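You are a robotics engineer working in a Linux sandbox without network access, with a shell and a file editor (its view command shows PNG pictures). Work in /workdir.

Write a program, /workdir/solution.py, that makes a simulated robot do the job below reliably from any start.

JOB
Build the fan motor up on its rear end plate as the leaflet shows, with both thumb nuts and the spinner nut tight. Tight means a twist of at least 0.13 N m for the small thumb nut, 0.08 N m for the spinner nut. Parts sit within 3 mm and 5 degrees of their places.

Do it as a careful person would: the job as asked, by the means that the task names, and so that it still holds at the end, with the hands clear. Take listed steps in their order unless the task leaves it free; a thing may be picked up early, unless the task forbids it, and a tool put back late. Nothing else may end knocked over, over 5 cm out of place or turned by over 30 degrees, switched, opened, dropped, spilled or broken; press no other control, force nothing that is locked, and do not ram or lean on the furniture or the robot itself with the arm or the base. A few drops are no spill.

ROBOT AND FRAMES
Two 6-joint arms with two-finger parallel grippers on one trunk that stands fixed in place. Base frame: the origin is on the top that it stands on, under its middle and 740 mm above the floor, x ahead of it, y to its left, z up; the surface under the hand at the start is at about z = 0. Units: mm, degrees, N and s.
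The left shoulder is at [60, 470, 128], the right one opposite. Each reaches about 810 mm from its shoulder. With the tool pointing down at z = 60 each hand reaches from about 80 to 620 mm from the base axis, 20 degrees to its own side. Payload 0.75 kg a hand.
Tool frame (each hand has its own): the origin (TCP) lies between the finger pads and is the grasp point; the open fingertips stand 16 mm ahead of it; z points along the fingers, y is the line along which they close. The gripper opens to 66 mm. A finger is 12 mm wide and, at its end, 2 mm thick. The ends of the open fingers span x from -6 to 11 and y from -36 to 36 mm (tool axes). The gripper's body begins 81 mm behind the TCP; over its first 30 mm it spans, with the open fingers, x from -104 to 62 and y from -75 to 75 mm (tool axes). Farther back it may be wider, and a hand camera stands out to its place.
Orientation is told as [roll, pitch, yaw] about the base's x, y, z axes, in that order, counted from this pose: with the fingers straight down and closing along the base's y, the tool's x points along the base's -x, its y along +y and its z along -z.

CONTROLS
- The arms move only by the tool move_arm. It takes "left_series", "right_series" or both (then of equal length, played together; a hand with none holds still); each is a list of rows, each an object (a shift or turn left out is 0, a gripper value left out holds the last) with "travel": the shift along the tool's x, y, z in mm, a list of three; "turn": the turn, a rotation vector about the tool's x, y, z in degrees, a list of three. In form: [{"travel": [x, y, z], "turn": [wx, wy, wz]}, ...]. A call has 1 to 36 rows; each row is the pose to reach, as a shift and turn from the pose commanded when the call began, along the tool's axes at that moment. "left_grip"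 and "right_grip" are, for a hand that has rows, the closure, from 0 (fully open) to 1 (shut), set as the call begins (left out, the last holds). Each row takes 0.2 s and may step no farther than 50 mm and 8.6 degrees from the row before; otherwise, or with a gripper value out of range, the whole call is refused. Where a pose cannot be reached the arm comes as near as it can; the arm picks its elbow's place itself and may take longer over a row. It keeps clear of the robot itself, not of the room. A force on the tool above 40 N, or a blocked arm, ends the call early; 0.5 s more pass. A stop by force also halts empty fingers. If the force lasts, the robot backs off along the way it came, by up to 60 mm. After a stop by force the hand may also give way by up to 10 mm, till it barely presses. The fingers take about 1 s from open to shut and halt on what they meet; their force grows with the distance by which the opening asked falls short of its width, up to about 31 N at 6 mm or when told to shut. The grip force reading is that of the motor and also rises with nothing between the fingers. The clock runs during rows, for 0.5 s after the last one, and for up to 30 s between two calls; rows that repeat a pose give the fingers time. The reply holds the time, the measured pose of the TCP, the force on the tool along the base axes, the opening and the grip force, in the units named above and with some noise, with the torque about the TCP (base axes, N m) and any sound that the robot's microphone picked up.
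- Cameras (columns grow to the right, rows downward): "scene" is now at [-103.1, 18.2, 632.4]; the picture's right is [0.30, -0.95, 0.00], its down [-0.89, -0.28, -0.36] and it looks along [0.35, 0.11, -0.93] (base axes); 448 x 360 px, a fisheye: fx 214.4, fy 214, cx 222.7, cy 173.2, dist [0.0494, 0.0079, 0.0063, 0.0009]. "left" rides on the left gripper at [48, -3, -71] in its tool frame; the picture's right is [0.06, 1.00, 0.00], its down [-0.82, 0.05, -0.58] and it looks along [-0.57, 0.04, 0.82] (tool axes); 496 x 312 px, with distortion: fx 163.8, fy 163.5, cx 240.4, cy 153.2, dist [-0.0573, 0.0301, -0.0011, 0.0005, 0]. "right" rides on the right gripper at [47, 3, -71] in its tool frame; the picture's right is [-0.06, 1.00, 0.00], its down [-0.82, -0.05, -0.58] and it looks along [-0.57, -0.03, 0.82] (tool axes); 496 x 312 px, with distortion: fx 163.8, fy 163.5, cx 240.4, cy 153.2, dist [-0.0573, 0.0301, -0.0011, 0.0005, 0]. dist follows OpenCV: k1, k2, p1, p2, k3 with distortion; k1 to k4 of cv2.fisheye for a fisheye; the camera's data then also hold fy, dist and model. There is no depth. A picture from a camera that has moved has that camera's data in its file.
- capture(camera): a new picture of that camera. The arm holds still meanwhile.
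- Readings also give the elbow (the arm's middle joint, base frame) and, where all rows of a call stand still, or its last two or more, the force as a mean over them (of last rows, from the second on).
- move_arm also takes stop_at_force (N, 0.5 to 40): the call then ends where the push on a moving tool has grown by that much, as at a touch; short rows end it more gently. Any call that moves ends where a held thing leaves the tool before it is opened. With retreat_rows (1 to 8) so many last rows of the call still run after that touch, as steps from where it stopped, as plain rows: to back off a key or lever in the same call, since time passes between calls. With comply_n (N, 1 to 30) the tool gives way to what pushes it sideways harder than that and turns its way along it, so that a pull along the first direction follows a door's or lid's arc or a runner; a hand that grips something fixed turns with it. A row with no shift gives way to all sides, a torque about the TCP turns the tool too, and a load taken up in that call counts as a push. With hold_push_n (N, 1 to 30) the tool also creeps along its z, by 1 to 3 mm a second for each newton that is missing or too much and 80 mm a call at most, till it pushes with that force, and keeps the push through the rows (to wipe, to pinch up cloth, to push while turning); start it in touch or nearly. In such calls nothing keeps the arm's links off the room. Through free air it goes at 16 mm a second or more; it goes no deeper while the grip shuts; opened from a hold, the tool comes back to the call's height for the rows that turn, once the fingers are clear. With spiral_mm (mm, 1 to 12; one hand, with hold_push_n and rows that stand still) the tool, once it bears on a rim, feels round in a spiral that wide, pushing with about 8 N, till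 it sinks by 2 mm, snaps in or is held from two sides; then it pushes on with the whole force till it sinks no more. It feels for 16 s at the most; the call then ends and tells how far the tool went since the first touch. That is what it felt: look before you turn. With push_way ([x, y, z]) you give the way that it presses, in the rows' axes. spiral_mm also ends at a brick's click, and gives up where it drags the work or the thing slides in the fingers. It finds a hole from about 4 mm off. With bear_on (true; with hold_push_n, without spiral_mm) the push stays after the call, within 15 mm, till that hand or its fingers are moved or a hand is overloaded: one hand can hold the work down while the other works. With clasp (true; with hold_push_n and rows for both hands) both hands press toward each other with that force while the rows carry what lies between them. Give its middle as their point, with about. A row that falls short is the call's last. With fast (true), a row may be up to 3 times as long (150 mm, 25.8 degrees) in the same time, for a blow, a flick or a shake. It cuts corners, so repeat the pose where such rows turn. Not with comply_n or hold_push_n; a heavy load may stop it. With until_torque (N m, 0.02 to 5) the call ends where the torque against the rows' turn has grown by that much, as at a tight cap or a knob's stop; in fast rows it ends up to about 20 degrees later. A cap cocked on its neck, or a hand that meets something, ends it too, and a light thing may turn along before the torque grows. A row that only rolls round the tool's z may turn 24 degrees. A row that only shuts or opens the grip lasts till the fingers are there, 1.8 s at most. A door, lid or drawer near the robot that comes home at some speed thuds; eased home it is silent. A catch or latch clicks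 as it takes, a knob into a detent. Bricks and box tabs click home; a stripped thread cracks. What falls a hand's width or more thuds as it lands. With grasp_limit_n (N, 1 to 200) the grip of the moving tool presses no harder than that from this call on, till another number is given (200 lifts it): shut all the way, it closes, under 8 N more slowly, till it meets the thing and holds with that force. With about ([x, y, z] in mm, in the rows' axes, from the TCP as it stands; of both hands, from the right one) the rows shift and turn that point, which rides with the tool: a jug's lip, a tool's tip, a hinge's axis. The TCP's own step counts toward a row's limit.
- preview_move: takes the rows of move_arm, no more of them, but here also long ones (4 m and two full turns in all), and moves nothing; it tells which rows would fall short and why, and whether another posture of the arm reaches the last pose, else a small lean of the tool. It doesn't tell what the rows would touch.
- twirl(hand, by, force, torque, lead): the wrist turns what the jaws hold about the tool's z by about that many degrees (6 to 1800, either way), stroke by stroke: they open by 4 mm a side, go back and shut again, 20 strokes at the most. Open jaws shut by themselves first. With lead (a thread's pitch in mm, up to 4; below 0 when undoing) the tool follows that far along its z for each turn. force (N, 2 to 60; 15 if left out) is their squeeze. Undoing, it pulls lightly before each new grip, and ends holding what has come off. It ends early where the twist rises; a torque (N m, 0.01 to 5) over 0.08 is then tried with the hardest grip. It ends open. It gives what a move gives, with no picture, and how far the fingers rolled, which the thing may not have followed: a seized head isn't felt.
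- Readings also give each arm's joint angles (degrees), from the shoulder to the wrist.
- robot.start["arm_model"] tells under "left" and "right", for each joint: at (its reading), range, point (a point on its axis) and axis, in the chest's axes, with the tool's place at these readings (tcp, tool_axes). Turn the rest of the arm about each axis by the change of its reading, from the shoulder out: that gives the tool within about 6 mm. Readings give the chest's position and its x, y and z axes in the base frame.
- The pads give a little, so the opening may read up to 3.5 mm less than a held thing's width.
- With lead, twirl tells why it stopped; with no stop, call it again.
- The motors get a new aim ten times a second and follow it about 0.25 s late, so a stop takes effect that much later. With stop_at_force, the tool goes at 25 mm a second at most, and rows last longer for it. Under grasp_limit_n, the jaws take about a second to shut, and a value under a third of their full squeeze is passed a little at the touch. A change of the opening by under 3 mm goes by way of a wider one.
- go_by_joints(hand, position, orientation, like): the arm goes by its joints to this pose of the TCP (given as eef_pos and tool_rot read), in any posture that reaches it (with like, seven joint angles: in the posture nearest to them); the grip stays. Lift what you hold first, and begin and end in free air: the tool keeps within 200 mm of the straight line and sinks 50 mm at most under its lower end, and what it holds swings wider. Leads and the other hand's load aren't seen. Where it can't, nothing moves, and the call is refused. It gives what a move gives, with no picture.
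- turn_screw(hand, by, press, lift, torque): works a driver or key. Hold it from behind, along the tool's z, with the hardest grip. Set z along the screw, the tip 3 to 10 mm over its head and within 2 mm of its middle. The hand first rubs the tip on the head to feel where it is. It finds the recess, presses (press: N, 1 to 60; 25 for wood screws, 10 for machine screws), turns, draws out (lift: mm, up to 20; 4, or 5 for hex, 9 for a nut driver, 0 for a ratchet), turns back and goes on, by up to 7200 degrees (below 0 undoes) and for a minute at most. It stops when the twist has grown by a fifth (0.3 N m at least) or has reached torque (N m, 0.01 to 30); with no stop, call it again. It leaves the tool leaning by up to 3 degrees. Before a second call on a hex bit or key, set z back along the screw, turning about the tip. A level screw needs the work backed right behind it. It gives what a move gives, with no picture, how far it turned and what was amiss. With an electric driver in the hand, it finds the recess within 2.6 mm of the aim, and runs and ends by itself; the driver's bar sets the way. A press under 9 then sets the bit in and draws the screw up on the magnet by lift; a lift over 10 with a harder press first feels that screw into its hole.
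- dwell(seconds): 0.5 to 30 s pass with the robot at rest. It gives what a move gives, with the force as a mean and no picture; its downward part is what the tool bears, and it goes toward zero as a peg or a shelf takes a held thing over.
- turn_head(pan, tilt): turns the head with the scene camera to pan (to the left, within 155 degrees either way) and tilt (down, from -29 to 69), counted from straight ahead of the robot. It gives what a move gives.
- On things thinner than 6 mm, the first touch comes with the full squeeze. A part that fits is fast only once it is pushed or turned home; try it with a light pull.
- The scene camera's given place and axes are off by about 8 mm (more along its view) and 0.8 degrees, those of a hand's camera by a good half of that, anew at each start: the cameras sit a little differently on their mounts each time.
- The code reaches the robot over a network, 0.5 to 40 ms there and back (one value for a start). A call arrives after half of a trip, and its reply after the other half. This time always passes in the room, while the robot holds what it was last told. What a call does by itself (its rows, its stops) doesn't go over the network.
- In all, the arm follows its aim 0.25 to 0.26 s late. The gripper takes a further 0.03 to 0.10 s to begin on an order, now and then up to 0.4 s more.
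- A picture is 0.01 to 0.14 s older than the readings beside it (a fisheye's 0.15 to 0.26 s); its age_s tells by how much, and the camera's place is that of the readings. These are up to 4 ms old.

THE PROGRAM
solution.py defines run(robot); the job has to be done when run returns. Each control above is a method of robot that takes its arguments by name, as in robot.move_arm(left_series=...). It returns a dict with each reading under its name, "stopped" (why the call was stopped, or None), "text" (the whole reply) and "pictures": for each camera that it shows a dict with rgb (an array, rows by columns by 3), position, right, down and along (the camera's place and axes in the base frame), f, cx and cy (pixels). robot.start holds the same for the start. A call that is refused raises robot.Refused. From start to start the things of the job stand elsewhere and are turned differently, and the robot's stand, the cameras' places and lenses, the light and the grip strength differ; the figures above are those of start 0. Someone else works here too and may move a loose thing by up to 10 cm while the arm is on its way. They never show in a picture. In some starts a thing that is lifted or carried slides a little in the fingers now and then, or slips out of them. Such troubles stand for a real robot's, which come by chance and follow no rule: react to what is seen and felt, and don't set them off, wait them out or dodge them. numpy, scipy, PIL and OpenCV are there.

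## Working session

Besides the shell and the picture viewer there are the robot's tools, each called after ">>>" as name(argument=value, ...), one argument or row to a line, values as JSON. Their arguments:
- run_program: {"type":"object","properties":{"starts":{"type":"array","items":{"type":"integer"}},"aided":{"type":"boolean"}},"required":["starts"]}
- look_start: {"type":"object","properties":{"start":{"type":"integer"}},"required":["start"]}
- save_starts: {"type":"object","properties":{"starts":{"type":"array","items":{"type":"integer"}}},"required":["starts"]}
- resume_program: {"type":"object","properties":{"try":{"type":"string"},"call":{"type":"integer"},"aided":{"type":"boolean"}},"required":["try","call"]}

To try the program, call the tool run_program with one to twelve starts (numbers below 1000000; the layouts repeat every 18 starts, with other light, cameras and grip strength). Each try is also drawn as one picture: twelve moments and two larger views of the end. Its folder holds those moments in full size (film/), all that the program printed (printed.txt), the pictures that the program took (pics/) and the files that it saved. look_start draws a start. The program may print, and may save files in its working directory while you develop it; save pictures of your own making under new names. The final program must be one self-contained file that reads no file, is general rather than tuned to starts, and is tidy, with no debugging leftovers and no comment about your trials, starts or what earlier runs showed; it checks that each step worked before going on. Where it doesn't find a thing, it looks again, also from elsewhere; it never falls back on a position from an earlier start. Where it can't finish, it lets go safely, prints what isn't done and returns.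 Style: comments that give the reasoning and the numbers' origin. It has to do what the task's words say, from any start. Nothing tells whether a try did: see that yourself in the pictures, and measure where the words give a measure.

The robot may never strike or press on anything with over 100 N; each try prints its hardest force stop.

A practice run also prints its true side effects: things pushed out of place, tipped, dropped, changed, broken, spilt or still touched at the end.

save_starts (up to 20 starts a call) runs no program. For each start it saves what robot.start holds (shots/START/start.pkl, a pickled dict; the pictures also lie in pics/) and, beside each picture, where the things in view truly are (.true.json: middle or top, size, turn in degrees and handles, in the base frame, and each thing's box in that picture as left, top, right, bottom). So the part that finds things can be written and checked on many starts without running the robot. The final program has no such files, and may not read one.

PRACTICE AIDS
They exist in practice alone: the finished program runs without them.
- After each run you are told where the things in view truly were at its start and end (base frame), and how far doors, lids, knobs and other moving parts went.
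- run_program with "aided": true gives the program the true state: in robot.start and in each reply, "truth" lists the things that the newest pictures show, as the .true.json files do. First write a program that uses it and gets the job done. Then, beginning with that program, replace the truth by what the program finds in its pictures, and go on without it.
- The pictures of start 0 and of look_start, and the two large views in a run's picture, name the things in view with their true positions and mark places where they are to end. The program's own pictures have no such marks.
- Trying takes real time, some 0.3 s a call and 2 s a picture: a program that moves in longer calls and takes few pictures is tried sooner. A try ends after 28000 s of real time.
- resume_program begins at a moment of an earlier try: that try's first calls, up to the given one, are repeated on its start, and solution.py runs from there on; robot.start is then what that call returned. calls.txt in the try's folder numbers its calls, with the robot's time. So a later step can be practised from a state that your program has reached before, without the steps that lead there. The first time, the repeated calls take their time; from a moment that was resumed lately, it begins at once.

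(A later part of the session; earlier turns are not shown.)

```bash
cd /workdir && cat src/l_job.py src/m_run.py
```

```text
# ------------------------------------------------------------------- the job

# The left hand's round over the table (x, y, z of the tips, yaw, pitch, roll); the right hand's is its mirror
# image. The tilts and turns let the pictures tell the errors of the single joints apart.
ROUND = [(260, 440, 200, 0, 0, 0), (380, 420, 190, 0, 8, 0), (380, 280, 175, 0, 0, 10), (380, 140, 190, 0, 5, -10),
         (360, 20, 175, 0, 0, 0), (270, 20, 190, 0, 10, 0), (270, 160, 175, 0, 15, 0), (270, 300, 190, 0, -12, 0),
         (150, 250, 175, 0, 10, 0), (150, 130, 190, 0, 0, 12), (160, 20, 175, 0, 8, 0),
         (170, 60, 175, -60, 0, 0), (290, 30, 175, -90, 0, 0), (330, 150, 180, -100, 10, 0), (340, 290, 190, -90, 0, -12),
         (300, 410, 175, -120, 0, 0), (200, 240, 175, -170, 0, 0),
         (180, 130, 180, 80, 0, 0), (310, 70, 175, 70, 0, 0), (330, 230, 180, 90, 10, 0), (300, 370, 175, 90, 0, 12)]
LOOKOUTS = [(side, (x, sign * y, z), about_z(sign * yaw) @ tool_axes(0, pitch, sign * roll))
            for side, sign in SIGN.items() for x, y, z, yaw, pitch, roll in ROUND if side == "left" or y < 400]


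class Job:
    """Finds the parts and brings them to the motor, one by one."""

    def __init__(self, robot):
        self.arms = {side: Arm(robot, side) for side in SIGN}
        self.left, self.right = self.arms.values()
        self.out = {self.left, self.right}      # the arms that are not parked
        self.bench = Bench()
        self.views = {}                         # the newest view from each lookout
        self.done = []

    # Ways

    def travel(self, arm, tip, axes, **options):
        """Goes up, across and down, with the other arm out of the way."""
        if arm not in self.out:
            for other in list(self.out):
                self.park(other)
            self.out.add(arm)
        height = self.bench.carry_height(arm)
        start, end = np.r_[arm.tip[:2], max(height, arm.tip[2])], np.r_[tip[:2], max(height, tip[2])]
        points = [arm.tip + 25 * UP, start, start] if arm.tip[2] < height - 25 else [start]
        poses = [(point, arm.axes) for point in points]
        if np.linalg.norm(turn_between(arm.axes, axes)) > 35 or np.linalg.norm(end - start) > 170:
            poses += [(mid_table(start), arm.axes), (mid_table(end), axes)]
        poses += [(end, axes)] + [(np.array(tip, float), axes)] * bool(tip[2] < height)
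        arm.go(*[(point, arm.leaned(point, turned)) for point, turned in poses], rest=2, **options)

    def park(self, arm):
        self.travel(arm, np.array([250.0, 420 * SIGN[arm.side], 230]), tool_axes(0))
        self.out.discard(arm)

    # Looking

    def look_from(self, numbers):
        for number in sorted(numbers):
            side, tip, axes = LOOKOUTS[number]
            self.travel(self.arms[side], np.array(tip, float), axes, opening=FULL_OPENING, step=42)
            self.views[number] = self.arms[side].look()
            note("survey", number, quiet=True)  #dev
        return [self.views[number] for number in numbers]

    def first_survey(self):
        """Calibrates the arms on a round of pictures, and finds the rear end plate and the parts in them."""
        bench = self.bench
        self.park(self.right)
        for _ in range(2):
            views = self.look_from(range(len(LOOKOUTS)))
            calibration = Calibration(views, {side: arm.errors for side, arm in self.arms.items()})
            found = find(Patch(views, *TABLE), [FIXTURE] + bench.wanted, {}, [])
            if any(thing.kind is FIXTURE and merit > 0.4 for thing, merit in found.items()):
                break
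        else:
            raise Trouble("the rear end plate is not to be seen")
        calibration.add_landmarks([thing for thing, merit in found.items() if merit > 0.45 and thing.kind is not PLATE])
        for arm in self.arms.values():
            arm.read(arm.reply)
        for thing, merit in found.items():
            lean = 2 * (thing.kind is PLATE)
            thing = fit(thing, nearest_views(views, thing, 8), [5, 5, 4, lean, lean, 2], reaches=(4, 3, 2, 1.5, 1, 1))[0]
            if thing.kind is FIXTURE:
                bench.built.append(thing)
            else:
                bench.loose[levelled(thing)] = merit
        bench.note_tall(calibration.points)
        bench.note_clutter(Patch(views, *TABLE))
        note("errors", {side: arm.errors.values for side, arm in self.arms.items()}, quiet=True)  #dev
        note("found", bench.loose)  #dev
        # Close views from three sides give the plate's pose in the posture that the arm will work in.
        views = []
        for yaw in (45, WORK_YAW, -135):
            self.travel(self.left, bench.built[0].at(z=115), tool_axes(yaw)) if not views else self.left.go(
                (bench.built[0].at(z=115), tool_axes(yaw)), rest=2)
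            views.append(self.left.look())
        note("fixture", bench.built[0])  #dev
        bench.built[0], share = fit(bench.built[0], views, [2, 2, 1, 0, 0, 1], list(bench.loose))
        note("fixture", bench.built[0], share)  #dev
        if share < 0.3:
            raise Trouble("the rear end plate could not be measured")

    def survey(self, place=None):
        """Looks again for the loose parts round a place, or all over the table."""
        bench, numbers, corners = self.bench, list(self.views), TABLE
        if place is not None:
            spot = np.r_[place[:2], 10][None]
            numbers = sorted((number for number in numbers if self.views[number].shows(spot)[0]),
                             key=lambda number: np.linalg.norm(self.views[number].position - spot))[:9]
            # Things are moved by up to 100 mm.
            corners = place[:2] + np.array([[-130], [130]])
        patch = Patch(self.look_from(numbers), *corners)
        # What the new views would not show well stays as it is known.
        known = {thing: merit for thing, merit in bench.loose.items()
                 if (abs(thing.position[:2] - corners.mean(0)) > np.ptp(corners, axis=0) / 2 - 30).any()
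                 or len(nearest_views(patch.views, thing, 3)) < 3}
        found = find(patch, bench.wanted, known, bench.built)
        bench.loose = {levelled(thing): merit for thing, merit in found.items()}
        bench.note_clutter(patch)
        note("found", place, bench.loose)  #dev

    def watch(self, arm):
        """Takes a picture, and makes sure that the parts in it are still where they were."""
        view = arm.look()
        gone = self.bench.missing(view)
        note("watch", gone, quiet=not gone)  #dev
        if gone:
            for thing in gone:
                del self.bench.loose[thing]
            self.survey(gone[0].position)
            raise Trouble(f"a {gone[0].kind.name} was not where it had been")
        return view

    def part(self, kind):
        """The best known loose part of a kind."""
        for _ in range(2):
            parts = [thing for thing in self.bench.loose if thing.kind is kind]
            if parts:
                return max(parts, key=self.bench.loose.get)
            self.survey()
        raise Trouble(f"no {kind.name} is to be seen")

    # Picking up and setting down

    def best_grasp(self, thing, more=()):
        """The best way for either hand to take a part, even if more things were to stand about."""
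        if thing.kind.square:
            yaws = thing.yaw() + np.arange(0, 360, 90)
        elif thing.kind is WASHER and thing.position[2] > 5:
            # It is too thin to be gripped above its rail, so the fingers go down on either side of that.
            yaws = across_rail(list(self.views.values()), thing) + np.array([90, -90])
        else:
            yaws = np.arange(0, 360, 15)
        obstacles = np.vstack([self.bench.obstacles(thing)] + [other.cloud() for other in more])
        grasps = list(self.bench.grasps(self.left, thing, yaws, [0], obstacles))
        if not any(grasp.merit > 5 for grasp in grasps):
            grasps += self.bench.grasps(self.left, thing, yaws, [-24, -12, 12, 24], obstacles)
            grasps += self.bench.grasps(self.right, thing, yaws, [-24, -12, 0, 12, 24], obstacles)
        return max(grasps, key=lambda grasp: grasp.merit + 3 * min(grasp.room - 1.5, 0), default=None)

    def pick(self, thing, grasp):
        if grasp is None or grasp.room < -3:
            raise Trouble(f"the fingers have no room at the {thing.kind.name}")
        arm, axes, kind = grasp.arm, grasp.axes, thing.kind
        note("pick", thing, arm.side, "yaw %.0f lean %.0f room %.1f merit %.1f open %.0f" % (np.degrees(np.arctan2(-axes[0, 1], axes[1, 1])), np.degrees(np.arccos(-axes[2, 2])), grasp.room, grasp.merit, grasp.opening))  #dev
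        self.travel(arm, np.r_[thing.position[:2], self.bench.carry_height(arm)], axes, opening=FULL_OPENING)
        self.watch(arm)
        above = thing.at(z=kind.height + 22)
        arm.go((above, arm.leaned(above, axes)), opening=min(FULL_OPENING, kind.width + 36), rest=2)
        view, others = self.watch(arm), self.bench.things(thing)
        seen, score = search(thing, [view], 8, others=others)
        lean = 1.5 * (thing.tilt() > 1)
        seen, share = fit(seen, [view], [2, 2, 0.3, lean, lean, 3 * kind.square], others)
        note("seen", seen, seen.position - thing.position, score, share, colour_misfit(seen, [view]))  #dev
        if score < 0.38:
            del self.bench.loose[thing]
            self.survey(thing.position)
            raise Trouble(f"the {kind.name} did not show from near")
        axes = seen.axes @ thing.axes.T @ axes
        # A nut goes near the wrist's axis, so that turning the wrist does not swing it about.
        tip = seen.at(z=kind.grip) + axes @ [2.5 * (kind in (NUT, SPINNER) and grasp.direct), 0, 0]
        tip[2] = max(tip[2], 1.0 + 6 * abs(axes[2, 0]))
        above = tip + (kind.height - kind.grip + 4) * UP
        arm.go((above, arm.leaned(above, axes)), opening=grasp.opening)
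        arm.settle(tip + min(kind.height - kind.grip + 3, 15) * UP, axes, 1.0)
        arm.go((tip + UP, axes), step=5)
        if kind is WASHER and seen.position[2] < 5:
            arm.press(2, 3)
            arm.ease()
        elif abs(arm.tip - tip).max() > 0.8:
            arm.settle(tip, axes, 0.7, tries=3, rise=5)
        arm.rest(1, opening=0)
        note("shut", arm.tip - tip, arm.opening, arm.reply[arm.side + "_grip_force"])  #dev
        del self.bench.loose[thing]
        # Closing, the fingers centre it between them.
        arm.held = seen.within(arm.tip, arm.axes)
        arm.held.position[1] = 0
        self.check_grip(arm)
        arm.go((arm.tip + 22 * UP, arm.leaned(arm.tip + 22 * UP, axes)), step=7, rest=2)
        self.examine(arm)

    def check_grip(self, arm):
        # The pads give, so the opening reads up to 3.5 mm less than the width.
        if not -3.5 < arm.opening - arm.held.kind.width < 2:
            raise Trouble(f"the {arm.held.kind.name} is not held right")

    def examine(self, arm):
        """Measures how the part sits in the fingers."""
        self.check_grip(arm)
        view = arm.look()
        seen, share = fit(arm.carried(), [view], [0.6, 0.5, 0.15, 0.5, 0.7, 2 * arm.held.kind.square], frame=arm.axes)
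        note("held", arm.held, seen.within(arm.tip, arm.axes).position - arm.held.position, share, arm.opening)  #dev
        arm.held = seen.within(arm.tip, arm.axes)

    def set_down(self, arm):
        """Stands the held part on a free spot, from where the left hand can take it well."""
        bench, held = self.bench, arm.held
        kind, obstacles, best = held.kind, bench.obstacles(), (-np.inf, None, None)
        for spot in bench.spots(Thing(kind, arm.carried().position))[:150]:
            for yaw in range(0, 360, 30):
                thing = Thing(kind, (*spot, min(kind.feet)), about_z(yaw))
                axes = thing.axes @ held.axes.T
                room = bench.room_at(arm, thing, axes, min(FULL_OPENING, kind.width + 12), obstacles)
                if room is not None:
                    best = max(best, (min(room, 12) - abs(arm.joints(thing.position, axes)[5]) / 120, thing, axes),
                               key=lambda option: option[0])
            if best[0] > 8:
                break
        room, thing, axes = best
        if room < 0:
            raise Trouble(f"there is no free spot for the {kind.name}")
        note("set down", thing, room)  #dev
        self.travel(arm, *arm.pose_for(thing.at(z=16), axes))
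        self.examine(arm)
        axes = thing.axes @ arm.held.axes.T
        arm.settle(*arm.pose_for(thing.at(z=4), axes), 1.5)
        arm.press(2, 8)
        arm.ease()
        down = arm.carried()
        note("down", down)  #dev
        self.release(arm)
        above = np.r_[arm.tip[:2], kind.height + 15]
        arm.go((above, arm.leaned(above, axes)), step=12)
        thing = Thing(kind, (*down.position[:2], thing.position[2]), about_z(down.yaw()))
        bench.loose[thing] = 1.0
        return thing

    def release(self, arm):
        arm.rest(3, opening=min(FULL_OPENING, arm.held.kind.width + 11))
        arm.held = None

    def shift(self, thing):
        """Moves a part to a free spot."""
        grasp = self.best_grasp(thing)
        self.pick(thing, grasp)
        return self.set_down(grasp.arm)

    # Building

    def mounting_axes(self, step):
        """The hand's axes with which a part can be put in its place: a list of choices for each way to hold it."""
        if step.kind.square:
            choices = [(0, 180), (-90, 90)]
        else:
            choices = [WORK_YAW + np.array([0, -12, 12])]
        return [[self.bench.built[0].axes @ tool_axes(yaw) for yaw in yaws] for yaws in choices]

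    def mounting_room(self, step, axes, things):
        tip = self.bench.place_of(step).at(z=step.kind.grip)
        if not self.left.reaches(tip, axes):
            return -np.inf
        return min([40.0] + [clearance(tip, axes, FULL_OPENING, thing.cloud()) for thing in things])

    def make_room(self, step):
        """Moves away the parts that would hinder a step, or that it would put out of the fingers' reach."""
        bench = self.bench
        for thing in list(bench.loose):
            # The front plate may lie on other parts, and hide them or pin them down.
            if thing.kind is PLATE and step.kind is not PLATE and thing.cloud()[:, 2].max() > 13 + 0 * thing.tilt():
                self.shift(thing)
                self.survey(thing.position)
        place = bench.place_of(step)
        for thing in list(bench.loose):
            if thing.kind is not step.kind and np.linalg.norm((thing.position - place.position)[:2]) < 150:
                hinders = any(max(self.mounting_room(step, axes, [thing]) for axes in choices) < 5
                              for choices in self.mounting_axes(step))
                if not hinders and step.kind.large:
                    now, then = self.best_grasp(thing), self.best_grasp(thing, [place])
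                    hinders = now is not None and now.room > 0 and (then is None or then.room < min(now.room - 1, 4))
                if hinders:
                    note("in the way", thing)  #dev
                    self.shift(thing)

    def fetch(self, kind):
        """Gets a part into the left hand, gripped from straight above."""
        thing = self.part(kind)
        grasp = self.best_grasp(thing)
        if grasp is not None and not grasp.direct:
            thing = self.shift(thing)
            grasp = self.best_grasp(thing)
        if grasp is not None and not grasp.direct:
            raise Trouble(f"the {kind.name} cannot be gripped from above")
        self.pick(thing, grasp)

    def sink(self, height, slack):
        """Lowers the held part till its foot is at a height, feeling for the way where it sticks. Tells if it got there."""
        arm = self.left
        for feel in (True, True, False):
            left = arm.carried().position[2] - height
            for _ in range(12):
                arm.press(3, left + 3)
                self.check_grip(arm)
                before, left = left, arm.carried().position[2] - height
                note("press", left, quiet=True)  #dev
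                if left < min(slack, 0.8) or before - left < 1.2:
                    break
            note("sunk", left, arm.reply["left_force"])  #dev
            if left < slack or not feel:
                break
            arm.press(6, spiral_mm=3.5)
            note("spiral", arm.carried().position[2] - height, arm.reply["stopped"])  #dev
            if arm.carried().position[2] - height < slack:
                return True
        return left < slack

    def insert(self, step, axes):
        """Brings the held part over its post and lowers it as far as it goes without turning."""
        arm, bench = self.left, self.bench
        fixture, rotors = bench.built[0], [thing for thing in bench.built if thing.kind is ROTOR]
        entries = [fixture.at(*step.at, height) for height in step.entries]
        if rotors and step.at == CENTRE:
            # The shaft has play in its bearings, and leans.
            entries[0][:2] = rotors[0].at(z=ROTOR.height)[:2]
        self.travel(arm, *arm.pose_for(entries[0] + 14 * UP, axes))
        self.examine(arm)
        if step.kind.square:
            axes = fixture.axes @ about_z(180 * round((arm.carried().yaw() - fixture.yaw()) / 180)) @ arm.held.axes.T
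        elif step.kind is ROTOR:
            axes = Rotation.align_vectors(UP, axes @ arm.held.axes[:, 2])[0].as_matrix() @ axes
        # Fingertips that reach below a part's foot land first.
        rest = fixture.at(z=step.seat + step.thread + max(0, -step.kind.grip))[2]
        for _ in range(3):
            for entry, following in zip(entries, entries[1:] + [None]):
                off = arm.settle(*arm.pose_for(entry + 4 * UP, axes))
                note("over", off)  #dev
                if not (self.sink(rest, 2.5) if following is None else self.sink(following[2] + 15, 10)):
                    break
                if following is None:
                    return
                arm.ease()
            arm.ease()
            arm.go(arm.pose_for(entries[0] + 14 * UP, axes), step=8, rest=2)
            self.examine(arm)
        raise Trouble(f"the {step.kind.name} would not go into its place")

    def mount(self, step):
        arm, bench = self.left, self.bench
        choices = [axes for each in self.mounting_axes(step) for axes in each
                   if not step.kind.square or abs((bench.built[0].axes.T @ axes @ arm.held.axes.T)[0, 0]) > 0.7]
        axes = max(choices, key=lambda axes: min(self.mounting_room(step, axes, bench.loose), 8))
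        if step.kind is NUT:
            self.screw_nut(step)
        elif step.kind is SPINNER:
            self.screw_spinner(step)
        else:
            self.insert(step, axes)
            note("at seat", arm.carried().position - bench.place_of(step).position, arm.look() and "")  #dev
            arm.ease()
            self.release(arm)

    def inspect(self, step):
        """Looks at a step's place from above. Tells whether its part is there."""
        arm, bench, place = self.left, self.bench, self.bench.place_of(step)
        high = max(145, bench.built[0].position[2] + step.entries[0] + step.kind.height * (step.kind is SPINNER) + 12)
        arm.go((np.r_[arm.tip[:2], max(high, arm.tip[2])], arm.axes), step=20)
        arm.rest(3, opening=FULL_OPENING)
        view = arm.look()
        seen, score = search(place, [view], 2.5, others=bench.built)
        seen, share = fit(seen, [view], [1, 1, 0.5, 1, 1, 1], bench.built)
        note("inspect", seen.position - place.position, seen.tilt(), score, share, colour_misfit(seen, [view]))  #dev
        note("truth", arm.robot, "inspect")  #dev
        if score < 0.3:
            return False
        bench.built.append(place)
        for index, thing in enumerate(bench.built):
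            if thing.kind is ROTOR:
                others = [other for other in bench.built if other is not thing]
                leans = [(x, y, 0) for x in np.arange(-2, 2.1, 0.5) for y in np.arange(-2, 2.1, 0.5)]
                thing = search(Thing(ROTOR, thing.position), [view], 0, leans, others)[0]
                bench.built[index], share = fit(thing, [view], [0, 0, 0, 1, 1, 0], others, reaches=(2, 1.5, 1))
                note("shaft", bench.built[index].at(z=127) - bench.built[0].position, share)  #dev
        return True

    def recover(self):
        """After a trouble: puts down what is still held, and finds again what was lost."""
        for arm in self.arms.values():
            if arm.held is None:
                continue
            try:
                self.check_grip(arm)
                self.set_down(arm)
            except Trouble:
                place = arm.carried().position
                arm.rest(3, opening=min(FULL_OPENING, max(arm.opening, arm.held.kind.width) + 11))
                arm.held = None
                self.survey(place)

    def build(self):
        self.first_survey()
        for step in STEPS:
            note("STEP", step.kind.name)  #dev
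            for _ in range(6):
                try:
                    self.recover()
                    self.make_room(step)
                    self.fetch(step.kind)
                    self.mount(step)
                    if self.inspect(step):
                        break
                    raise Trouble(f"the {step.kind.name} is not in its place")
                except Trouble as trouble:
                    print(f"Trying again, as {trouble}.")
                    note("TROUBLE", str(trouble))  #dev
                    note("truth", self.left.robot, "trouble")  #dev
            else:
                raise Trouble(f"the {step.kind.name} could not be fitted")
            self.bench.wanted.remove(step.kind)
            self.done.append(step)

    def leave(self):
        """Lets go of anything held, on the table if it can, and takes both hands away."""
        for arm in (self.left, self.right):
            try:
                if arm.held is not None:
                    self.set_down(arm)
            except Trouble:
                arm.rest(4, opening=FULL_OPENING)
                arm.held = None
            if arm in self.out:
                self.park(arm)


def run(robot):
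    job = Assembly(robot)
    start_log(robot)  #dev
    try:
        job.build()
    except (Trouble, robot.Refused) as trouble:
        print(f"Stopped, as {trouble}. Not done:", ", ".join(step.kind.name for step in STEPS if step not in job.done))
        note("GAVE UP", str(trouble))  #dev
    try:
        job.leave()
    except (Trouble, robot.Refused) as trouble:
        print(f"The hands could not be taken clear, as {trouble}.")
    note("END", len(job.done))  #dev
```

```bash
cd /workdir && cat dev.py tools.py ed.py exp/common.py exp/manip.py exp/t.py exp/survey.py
```

```text
import glob,pickle,json,sys,time
for _f in sorted(glob.glob('/workdir/src/*.py')): exec(compile(open(_f).read(),_f,'exec'))
from tools import truth,start,plot,sheet
np.set_printoptions(precision=2,suppress=True,linewidth=200)
def oldviews(files,errors):
    V=[]
    for f in files:
        for l in pickle.load(open(f,'rb')):
            s=l.get('side','left')
            if l['pic'] and s!='scene':
                r=l['r']; o=r[s+'_tool_rot']; v=View(l['pic'],errors[s],inverse(s,np.array(r[s+'_eef_pos']),tool_axes(o[2],o[1],o[0])),r[s+'_grip_width']); v.tag=l['tag']; V.append(v)
    return V
def level(v,centre,z,half,res=0.25):
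    g=np.arange(-half,half,res); P=np.stack(np.broadcast_arrays(centre[0]-g[:,None],centre[1]-g[None,:],z),-1)
    return sample(v.rgb,v.project(P),cv2.INTER_CUBIC)
def draw(v,pts,k=5,box=None,gamma=.75):
    uv=v.project(pts) if pts.shape[-1]==3 else pts
    if box is None:
        c=(uv.min(0)+uv.max(0))/2; h=max((uv.max(0)-uv.min(0)).max()/2+8,15); box=(c[0]-h,c[1]-h,2*h,2*h); k=k/(2*h) if k>20 else k
    M=np.array([[k,0,-box[0]*k],[0,k,-box[1]*k]],float)
    im=cv2.warpAffine((255*(v.rgb/255.)**gamma).astype(np.uint8),M,(int(round(box[2]*k)),int(round(box[3]*k))),flags=cv2.INTER_CUBIC)
    for p in (uv-box[:2])*k: cv2.circle(im,tuple(int(x) for x in np.round(p*8)),7,(0,255,0),-1,cv2.LINE_AA,3)
    return im
def newlog(path,errors=None):
    if errors is None:
        E=pickle.load(open('/workdir/exp/err1.pkl','rb')); errors={s:Errors(s,E[s]) for s in E}
    out=[]
    for e in pickle.load(open(path,'rb')):
        if len(e)==5: v=View(e[1],errors[e[2]],e[3],e[4]); v.tag=e[0]; v.fit=None; out.append(v)
        elif e[0]=='fit': out[-1].fit=e[1]
    return out
def crop(v,p,h,size=400,pts=None):
    c=v.project(np.array([p],float))[0]; d=np.linalg.norm(v.position-p); r=h*164/d*1.15
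    return cv2.resize(draw(v,np.zeros((0,2)) if pts is None else pts,size/(2*r),(c[0]-r,c[1]-r,2*r,2*r)),(size,size))
STARTS=[0,1,2,4,6,9,10,12,13,14,16,17]
COUNT={k:{BEARING:2,SLEEVE:4,WASHER:2,NUT:2}.get(k,1) for k in KINDS}
def survey(n):
    E,pts=pickle.load(open(f'/workdir/exp/cal{n}.pkl','rb')); err={s:Errors(s,E[s]) for s in E}
    return newlog(f'/workdir/runs/017_start{n}/log.pkl',err),err,pts
KIND={"motor bearing":BEARING,"stud sleeve":SLEEVE,"wound stator":STATOR,"motor rotor":ROTOR,"shaft spacer":SPACER,"front end plate":PLATE,"fibre washer":WASHER,"small thumb nut":NUT,"drive collar":COLLAR,"fan impeller":IMPELLER,"spinner nut":SPINNER}
EXTRA={0:[('spinner',197,-98)],4:[('sleeve',341,278)],6:[('nut',159,-141)],9:[('washer',458,283),('washer',421,282)],10:[('sleeve',288,350),('washer',381,343),('washer',347,333)],12:[('bearing',96,210),('bearing',74,162),('sleeve',512,305),('spacer',169,288)],13:[('sleeve',168,-87),('spacer',89,233),('nut',137,34)],17:[('washer',371,300),('nut',109,41)],1:[('spinner',113,-5)]}
def parts(n): return [(KIND[t['name']],*t['centre'][:2]) for t in truth(n) if t['name'] in KIND]+[(globals()[k.upper()],x,y) for k,x,y in EXTRA.get(n,[])]
import pickle, json, numpy as np, cv2
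def start(n): return pickle.load(open(f'/workdir/shots/{n}/start.pkl','rb'))
def truth(n):
    seen={}
    for c in ('scene','left','right'):
        for t in json.load(open(f'/workdir/shots/{n}/pics/000_{c}.true.json'))['things']:
            seen[(t['name'],tuple(t['centre']))]=t
    return list(seen.values())
def up(rgb,k,name):
    cv2.imwrite(name,cv2.resize(rgb[...,::-1],None,fx=k,fy=k,interpolation=cv2.INTER_CUBIC))
from scipy.spatial.transform import Rotation as Rot
def camR(p): return np.array([p['right'],p['down'],p['along']],float).T
def KD(p):
    return np.array([[p['f'],0,p['cx']],[0,p['fy'],p['cy']],[0,0,1.]]), np.array(p['dist'],float)
def ray(p,uv):
    K,D=KD(p); uv=np.array(uv,float).reshape(-1,1,2)
    n=(cv2.fisheye.undistortPoints(uv,K,D) if p['model']=='fisheye' else cv2.undistortPoints(uv,K,D)).reshape(-1,2)
    d=np.c_[n,np.ones(len(n))]@camR(p).T
    return d/np.linalg.norm(d,axis=1,keepdims=True)
def onplane(p,uv,z=0):
    d=ray(p,uv); c=np.array(p['position'],float)
    return c+d*((z-c[2])/d[:,2])[:,None]
def proj(p,X):
    K,D=KD(p); X=(np.array(X,float).reshape(-1,3)-p['position'])@camR(p)
    if p['model']=='fisheye': return cv2.fisheye.projectPoints(X.reshape(-1,1,3),np.zeros(3),np.zeros(3),K,D)[0].reshape(-1,2)
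    return cv2.projectPoints(X,np.zeros(3),np.zeros(3),K,D)[0].reshape(-1,2)
def plot(series,name,W=1400,H=260):
    """series: list of (title, [y arrays])"""
    out=[]
    for title,ys in series:
        im=np.full((H,W,3),255,np.uint8); lo=min(np.nanmin(y) for y in ys); hi=max(np.nanmax(y) for y in ys)+1e-9
        n=max(len(y) for y in ys)
        for k,y in enumerate(ys):
            pts=np.c_[50+np.arange(len(y))*(W-60)/max(n-1,1),H-10-(np.array(y)-lo)/(hi-lo)*(H-30)].astype(np.int32)
            col=[(200,0,0),(0,0,220),(0,150,0),(0,140,200),(150,0,150),(0,0,0)][k%6]
            cv2.polylines(im,[pts],False,col,1,cv2.LINE_AA)
            if n<300:
                for q in pts: cv2.circle(im,tuple(map(int,q)),2,col,-1)
        cv2.putText(im,f'{title} [{lo:.2f},{hi:.2f}]',(60,14),0,0.5,(0,0,0),1); im[-1]=0; out.append(im)
    cv2.imwrite(name,np.vstack(out))
def sheet(ims,cols,k,name):
    ims=[cv2.resize(np.ascontiguousarray(i[...,::-1]),None,fx=k,fy=k,interpolation=cv2.INTER_CUBIC) for i in ims]
    while len(ims)%cols: ims.append(np.zeros_like(ims[0]))
    cv2.imwrite(name,np.vstack([np.hstack(ims[i:i+cols]) for i in range(0,len(ims),cols)]))
def sub(f,a,b,n=1):
    s=open(f).read(); assert a in s,(f,a); assert n==0 or s.count(a)==n,(f,a,s.count(a)); open(f,'w').write(s.replace(a,b))
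import pickle, time
np.set_printoptions(precision=2,suppress=True,linewidth=200)
ERR1={'left': [-0.9778, 0.2052, 0.0072, 0.5051, 2.5213, 4.0445, 0.0345, -0.478, 0.0362, 0.0596, -1.5234, 1.1703, 6.0247, -0.0237, -0.5078, -0.0653], 'right': [-0.0171, -0.2763, 0.2147, 1.9561, -1.546, 2.6142, 0.1066, -0.1233, 0.0063, -0.0355, 1.8702, -1.0278, -2.361, -0.0053, 0.2514, 0.0452]}
LOG=[]
def shot(a,tag):
    v=a.look(); LOG.append((tag,v)); return v
def dump():
    pickle.dump([(t,dict(rgb=v.rgb,f=v.matrix[0,0],fy=v.matrix[1,1],cx=v.matrix[0,2],cy=v.matrix[1,2],dist=v.dist),v.side,v.q,v.opening) if isinstance(v,View) else (t,v) for t,v in LOG],open('log.pkl','wb'))
def arms1(robot):
    L,R=Arm(robot,'left'),Arm(robot,'right')
    for a in (L,R): a.errors.values=np.array(ERR1[a.side]); a.read(robot.start)
    return L,R
def P(*a): return np.array(a,float)
def say(a,tag):
    r=a.reply; s=a.side
    print(tag,'tip',a.tip,'rot',turn_between(tool_axes(round(np.degrees(np.arctan2(-a.axes[0,1],a.axes[1,1])))),a.axes)[:2],'F',r[s+'_force'],'w',a.opening,r[s+'_grip_force'],'t',r['time'],r['stopped'] or '')
SHAPES=dict(fixture=FIXTURE,bearing=BEARING,sleeve=SLEEVE,stator=STATOR,rotor=ROTOR,spacer=SPACER,plate=PLATE,washer=WASHER,nut=NUT,collar=COLLAR,impeller=IMPELLER,spinner=SPINNER)
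FIX1=Thing(SHAPES['fixture'],(308.75,83.55,30.26),about_z(0.8))
def height(kind): return SHAPES[kind].height
def world(a,h): return Thing(h.shape,a.tip+a.axes@h.position,a.axes@h.axes)
def inhand(a,t): return Thing(t.shape,(t.position-a.tip)@a.axes,a.axes.T@t.axes)
def check(a,h,tag='held',others=()):
    v=shot(a,tag); t,sh=fit(world(a,h),[v],[2,.7,.7,1,3,3],frame=a.axes,others=others); h2=inhand(a,t); LOG.append(('fit',(t.position,t.axes)))
    print(tag,'in hand',h2.position,'moved',h2.position-h.position,'tilt',turn_between(h.axes,h2.axes),'share %.2f'%sh); return h2
def pick(a,kind,p,yaw,gz,width,force=200,pyaw=0,high=175,margin=16):
    A=tool_axes(yaw); p=P(*p); H=height(kind); t=Thing(SHAPES[kind],p,about_z(pyaw))
    a.go((P(*a.tip[:2],max(high,a.tip[2])),a.axes),(P(*p[:2],high),A),(p+P(0,0,H+20),A),opening=min(66,width+30),rest=3)
    v=shot(a,'before '+kind); t,sc=search(t,[v],8); t,sh=fit(t,[v],[2,2,.3,0,0,3]); print(kind,t.position,t.yaw(),'score %.2f share %.2f'%(sc,sh))
    off=a.settle(t.at(z=H+3),A); a.go((t.at(z=gz),A),step=5,opening=min(66,width+margin)); print('off',off,a.tip-t.at(z=gz))
    a.rest(1,opening=0,grasp_limit_n=force); say(a,'shut'); h=inhand(a,t); h.position[1]=0
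    a.go((a.tip+P(0,0,25),A),step=8,rest=2); say(a,'lifted')
    return check(a,h)
def put(a,h,p,A): return p-A@h.position
def watch(R):
    R.go((P(300,-200,200),tool_axes(90)),(P(308,-50,110),tool_axes(90,-50)),rest=3)
GRASP={'bearing':(22,3.8),'sleeve':(12,10),'stator':(58,15),'rotor':(7,82),'spacer':(14,6),'plate':(58,2.5),'washer':(14.5,-1.5),'nut':(16.5,6),'collar':(18,2.5),'impeller':(28,17),'spinner':(23.5,3.5)}
def travel(a,tip,axes,high=175,**kw):
    p0=P(*a.tip[:2],max(high,a.tip[2])); p1=P(*tip[:2],high); low=P(*a.tip[:2],a.tip[2]+25); poses=[]
    if a.tip[2]<high-25 and a.reaches(low,a.axes): poses.append((low,a.axes))
    poses+=[(p0,a.leaned(p0,a.axes)),(p1,a.leaned(p1,axes)),(tip,a.leaned(tip,axes))]
    a.go(*poses,rest=2,**kw)
def check(a,h,tag='held',others=()):
    v=shot(a,tag); t,sh=fit(h.out_of(a.tip,a.axes),[v],[.6,.5,.15,.5,.7,2],frame=a.axes,others=others); h2=t.within(a.tip,a.axes); LOG.append(('fit',(t.position,t.axes)))
    print(tag,'in hand',h2.position,'moved',h2.position-h.position,'tilt',turn_between(h.axes,h2.axes),'share %.2f'%sh); return h2
def pick(a,kind,p,yaw,pyaw=0,tilt=(0,0,0),high=175):
    width,gz=GRASP[kind]; p=P(*p); H=height(kind); t=Thing(SHAPES[kind],p,turn(tilt)@about_z(pyaw)); square=kind in('stator','plate')
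    travel(a,p+P(0,0,H+22),tool_axes(yaw),high,opening=min(66,width+36))
    v=shot(a,'before '+kind); t,sc=search(t,[v],8); t,sh=fit(t,[v],[2,2,.3,0,0,3] if kind!='plate' else [2,2,1,3,3,3]); print('\n'+kind,t.position,t.yaw(),'score %.2f share %.2f'%(sc,sh)); LOG.append(('fit',(t.position,t.axes)))
    if sc<.3: raise Trouble('gone')
    A=t.axes@tool_axes(90*round((yaw-t.yaw())/90)) if square else tool_axes(yaw)
    t0=t
    if kind in('nut','spinner'): t=Thing(t.kind,t.position+A@[2.2,0,0],t.axes)
    a.go((t.at(z=H+4),a.leaned(t.at(z=H+4),A)),opening=min(66,width+16),rest=2); a.settle(t.at(z=min(H+3,gz+15)),A,1.0); a.go((t.at(z=gz+1),A),step=5); off=a.tip-t.at(z=gz)
    if np.abs(off).max()>.8: off=a.settle(t.at(z=gz),A,.6,rise=5)
    a.rest(1,opening=0); say(a,'shut'); h=t0.within(a.tip,a.axes); h.position[1]=0.45 if a.side=='left' else 0
    up=a.tip+P(0,0,20); a.go((up,a.leaned(up,A)),step=7,rest=2); say(a,'lifted')
    return check(a,h)
def setdown(a,kind,h,p,yaw,high=175):
    A=tool_axes(yaw); travel(a,put(a,h,P(*p)+P(0,0,12),A),A,high); a.settle(put(a,h,P(*p)+P(0,0,4),A),A,1.5); a.press(2,8); say(a,'down'); t=h.out_of(a.tip,a.axes); print('foot',t.position,'tilt',t.tilt())
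    a.rest(3,opening=GRASP[kind][0]+16); a.lead=0*SLACK; up=P(*a.tip[:2],height(kind)+15); a.go((up,a.leaned(up,A)),step=12); return t.position
def place(a,kind,h,at,seat,entry,yaw,watcher=None,high=175,release=True):
    goal=FIX1.at(*at,seat); top=FIX1.at(*at,entry); A=tool_axes(yaw)
    if kind in('stator','plate'):
        A=min((FIX1.axes@about_z(k)@h.axes.T for k in (0,180)),key=lambda M:np.linalg.norm(turn_between(M,A)))
    elif kind=='rotor': A=turn(np.degrees(np.cross(A@h.axes[:,2],UP)))@A
    travel(a,put(a,h,top+P(0,0,12),A),A,high); h2=check(a,h,'over')
    for attempt in range(3):
        a.settle(put(a,h2,top+P(0,0,4),A),A); print('foot',h2.out_of(a.tip,a.axes).position-top)
        if watcher: shot(watcher,'side '+kind)
        if not release: return h2,A
        while True:
            z=a.tip[2]; left=h.out_of(a.tip,a.axes).position[2]-goal[2]; a.press(3,left+3); say(a,'press'); f=h.out_of(a.tip,a.axes).position-goal; print('foot-goal',f)
            if f[2]<1.5 or z-a.tip[2]<2: break
        if f[2]>2:
            a.press(6,spiral_mm=3); say(a,'spiral'); f=h.out_of(a.tip,a.axes).position-goal; print('foot-goal',f)
        check(a,h,'seated')
        if watcher: shot(watcher,'side '+kind)
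        if f[2]<4: break
        a.lead=0*SLACK; a.go((put(a,h2,top+P(0,0,10),A),A),step=8)
    a.rest(3,opening=min(66,GRASP[kind][0]+10)); a.lead=0*SLACK; a.go((P(*a.tip[:2],max(125,a.tip[2]+30,top[2]+25)),A),step=15,rest=2); shot(a,'after '+kind)
def extra(a): return ' | '.join(l for l in a.reply['text'].split('\n') if not l.startswith(('left_','right_','chest','head','time','left joints','right joints')))
def strokes(a,axis,width,yaw,half,count,grip=12,torque=.1,push=3,watcher=None):
    def pose(y): A=tool_axes(y); return axis+A@[2.8,0,0],A
    a.rest(2,opening=width+7); a.lead=0*SLACK; a.go(pose(yaw+half),rest=2); out=[]
    for n in range(count):
        a.rest(1,opening=0,grasp_limit_n=grip); w=a.opening; q0=a.q[5]; m0=a.reply['left_moment'][2]
        rows=[{'turn':[0,0,2*half*f]} for f in (1/3,2/3,1,1)]
        a.send(rows,until_torque=torque,**({'hold_push_n':3} if n<push else {})); stopped=a.reply['stopped']
        out.append('%d:%.0f m%.2f'%(n,q0-a.q[5],a.reply['left_moment'][2]))
        if n%8==0 or stopped: print(n,'w',w,'off',a.tip-pose(yaw-half)[0],a.reply['left_force'],'t',a.reply['time'],extra(a))
        if stopped and n>3: break
        a.rest(1,opening=width+7); a.lead=np.r_[a.lead[:5]*(n>=push),0]
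        q=a.joints(*pose(yaw+half)); keep=a.q.copy()
        if np.abs(a.errors.tool(keep)[0]-a.errors.tool(q)[0]).max()>1.3: a.go(pose(yaw+half),rest=1)
        else:
            d=q[5]-a.q[5]; a.send([{'turn':[0,0,-d*f]} for f in (1/3,2/3,1,1)])
        if n%8==0 and watcher: shot(watcher,'side stroke'); shot(a,'stroke')
    print(' '.join(out))
def tighten(a,limit,n):
    a.rest(1,opening=0,grasp_limit_n=limit); q0=a.q[5]; out=[]
    for i in range(n):
        a.send([{'turn':[0,0,3]}]*3); out.append('%.1f:%.2f%s'%(q0-a.q[5],a.reply['left_moment'][2],extra(a)))
    print('tighten',limit,a.reply['left_grip_force'],' '.join(out))
def extra(a): return ' | '.join(l for l in a.reply['text'].split('\n') if not l.startswith(('left_','right_','chest','head','time','left joints','right joints','stops so')))[:110]
def gap(v,centre,z):
    an=np.radians(np.arange(0,360,2.)); pts=np.c_[centre[0]+50*np.cos(an),centre[1]+50*np.sin(an),0*an+z]; ok=v.shows(pts)
    c=sample(v.rgb,v.project(pts)).astype(float); teal=(c[:,1]>c[:,0]*1.15)*1.
    return np.degrees(np.angle((np.exp(5j*an)*(teal[ok].mean()-teal))[ok].sum()))/5
def run(robot):
    L,R=arms1(robot); S=STUDS; C=(0,0)
    def truth(cams):
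        T={}
        for c in cams[:1]:
            r=robot.capture(camera=c); t=r.get('truth',[]); t=t['things'] if isinstance(t,dict) else t
            T.update({x['name']:x for x in t})
        return T
    def tr(tag):
        T=truth(('right','left'))
        print(tag,'q5 %.0f'%L.q[5],'tcp',L.tip-L.axes@(TIP*[1,1,0])-FIX1.position,'m',L.reply['left_moment'][2],'|',' '.join('%s %.0f z%.0f'%(k[-6:],T[k]['yaw'],T[k]['foot_top_z'][0]) for k in('motor rotor','drive collar','fan impeller','spinner nut') if k in T),extra(L)); return T
    def roll(d,**kw):
        n=int(np.ceil(abs(d)/24)); L.send([{'turn':[0,0,d*i/n]} for i in range(1,n+1)]+[{'turn':[0,0,d]}],**kw)
    def back():
        L.rest(3,opening=32); roll(L.q[5]-144); L.rest(1,opening=0,grasp_limit_n=30)
    def ferry(kind,p,to,yaw=0):
        travel(L,P(300,300,175),tool_axes(0)); R.go((P(300,-150,175),tool_axes(60)))
        p=setdown(R,kind,pick(R,kind,p,yaw),to,60); travel(R,P(250,-200,175),tool_axes(60)); return p
    try:
        place(L,'bearing',pick(L,'bearing',(253.5,193,17.5),12),C,0,3,-45)
        place(L,'rotor',pick(L,'rotor',(169.2,173.8,0),0),C,-8.5,8,-45,high=205)
        place(L,'collar',pick(L,'collar',ferry('collar',(183.6,-144.7,0),(150,50,0)),-45),C,80,118.5,-45)
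        place(L,'impeller',pick(L,'impeller',ferry('impeller',(393.3,-86.5,0),(150,55,0)),-45),C,89,118.5,-45)
        h=pick(L,'spinner',(112.6,-4.6,0),-90); travel(L,FIX1.at(z=160),tool_axes(90))
        R.go((P(330,-200,200),tool_axes(-80)),(FIX1.at(10,-125,120),about_z(-80)@tool_axes(0,70)),opening=0,rest=2); print(R.q)
        h,A=place(L,'spinner',h,C,112,118.5,90,release=False); L.press(3,10); say(L,'spinner on'); tr('on'); shot(R,'side')
        for i in range(3): roll(96,hold_push_n=3); tr('free push3')
        for i in range(3): roll(-96)
        tr('rev')
        for i in range(3): roll(96,hold_push_n=3); T=tr('free push3')
        g=gap(shot(L,'gap'),FIX1.position,130); g=-80+wrap(g+80,72); print('gap',g)
        out=about_z(g)[:,0]; AR=about_z(np.clip(g,-90,-55))@tool_axes(0,70); tip=FIX1.at(z=95)+48*out
        R.read(L.reply); R.go((tip-50*AR[:,2],AR),rest=2); shot(R,'side'); R.go((tip,AR),step=10,rest=2); tr('blocked'); print(R.q,R.tip-tip)
        for i in range(3): roll(-96)
        tr('rev')
        for n in range(14):
            if n<2:
                for i in range(3): roll(96,**({'hold_push_n':3} if n==0 else {})); T=tr('b%d'%n)
            else:
                roll(288,until_torque=.25,**({'hold_push_n':8} if n==4 else {})); s=L.reply['stopped']; tr('b%d'%n)
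                if s: break
            shot(R,'side'); back()
        back(); tighten(L,200,30); tr('end'); shot(R,'side'); L.rest(3,opening=40); L.lead=0*SLACK; L.go((L.tip+P(0,0,50),L.axes),step=15); shot(L,'end')
    finally: dump()
SURVEY = [(260, 440, 200, 0, 0, 0), (380, 420, 190, 0, 8, 0), (380, 280, 175, 0, 0, 10), (380, 140, 190, 0, 5, -10),
          (360, 20, 175, 0, 0, 0), (270, 20, 190, 0, 10, 0), (270, 160, 175, 0, 15, 0), (270, 300, 190, 0, -12, 0),
          (150, 250, 175, 0, 10, 0), (150, 130, 190, 0, 0, 12), (160, 20, 175, 0, 8, 0),
          (170, 60, 175, -60, 0, 0), (290, 30, 175, -90, 0, 0), (330, 150, 180, -100, 10, 0), (340, 290, 190, -90, 0, -12),
          (300, 410, 175, -120, 0, 0), (200, 240, 175, -170, 0, 0),
          (180, 130, 180, 80, 0, 0), (310, 70, 175, 70, 0, 0), (330, 230, 180, 90, 10, 0), (300, 370, 175, 90, 0, 12)]
def run(robot):
    A={s:Arm(robot,s) for s in('left','right')}
    def park(a): a.go((P(250,420*SIGN[a.side],230),tool_axes(0)),step=42)
    F=open('log.txt','w')
    try:
        park(A['right'])
        for s,a in A.items():
            k=SIGN[s]
            for x,y,z,yaw,pitch,roll in SURVEY:
                if s=='right' and y>400: continue
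                tip=P(x,k*y,z); ax=a.leaned(tip,about_z(k*yaw)@tool_axes(0,pitch,k*roll))
                a.go((tip,ax),step=42,rest=2); shot(a,'survey'); print(s,(x,y,yaw),a.tip-tip,turn_between(ax,a.axes),a.q,a.reply['time'],a.reply['stopped'] or '',file=F)
            park(a)
    finally: dump(); F.close()
```

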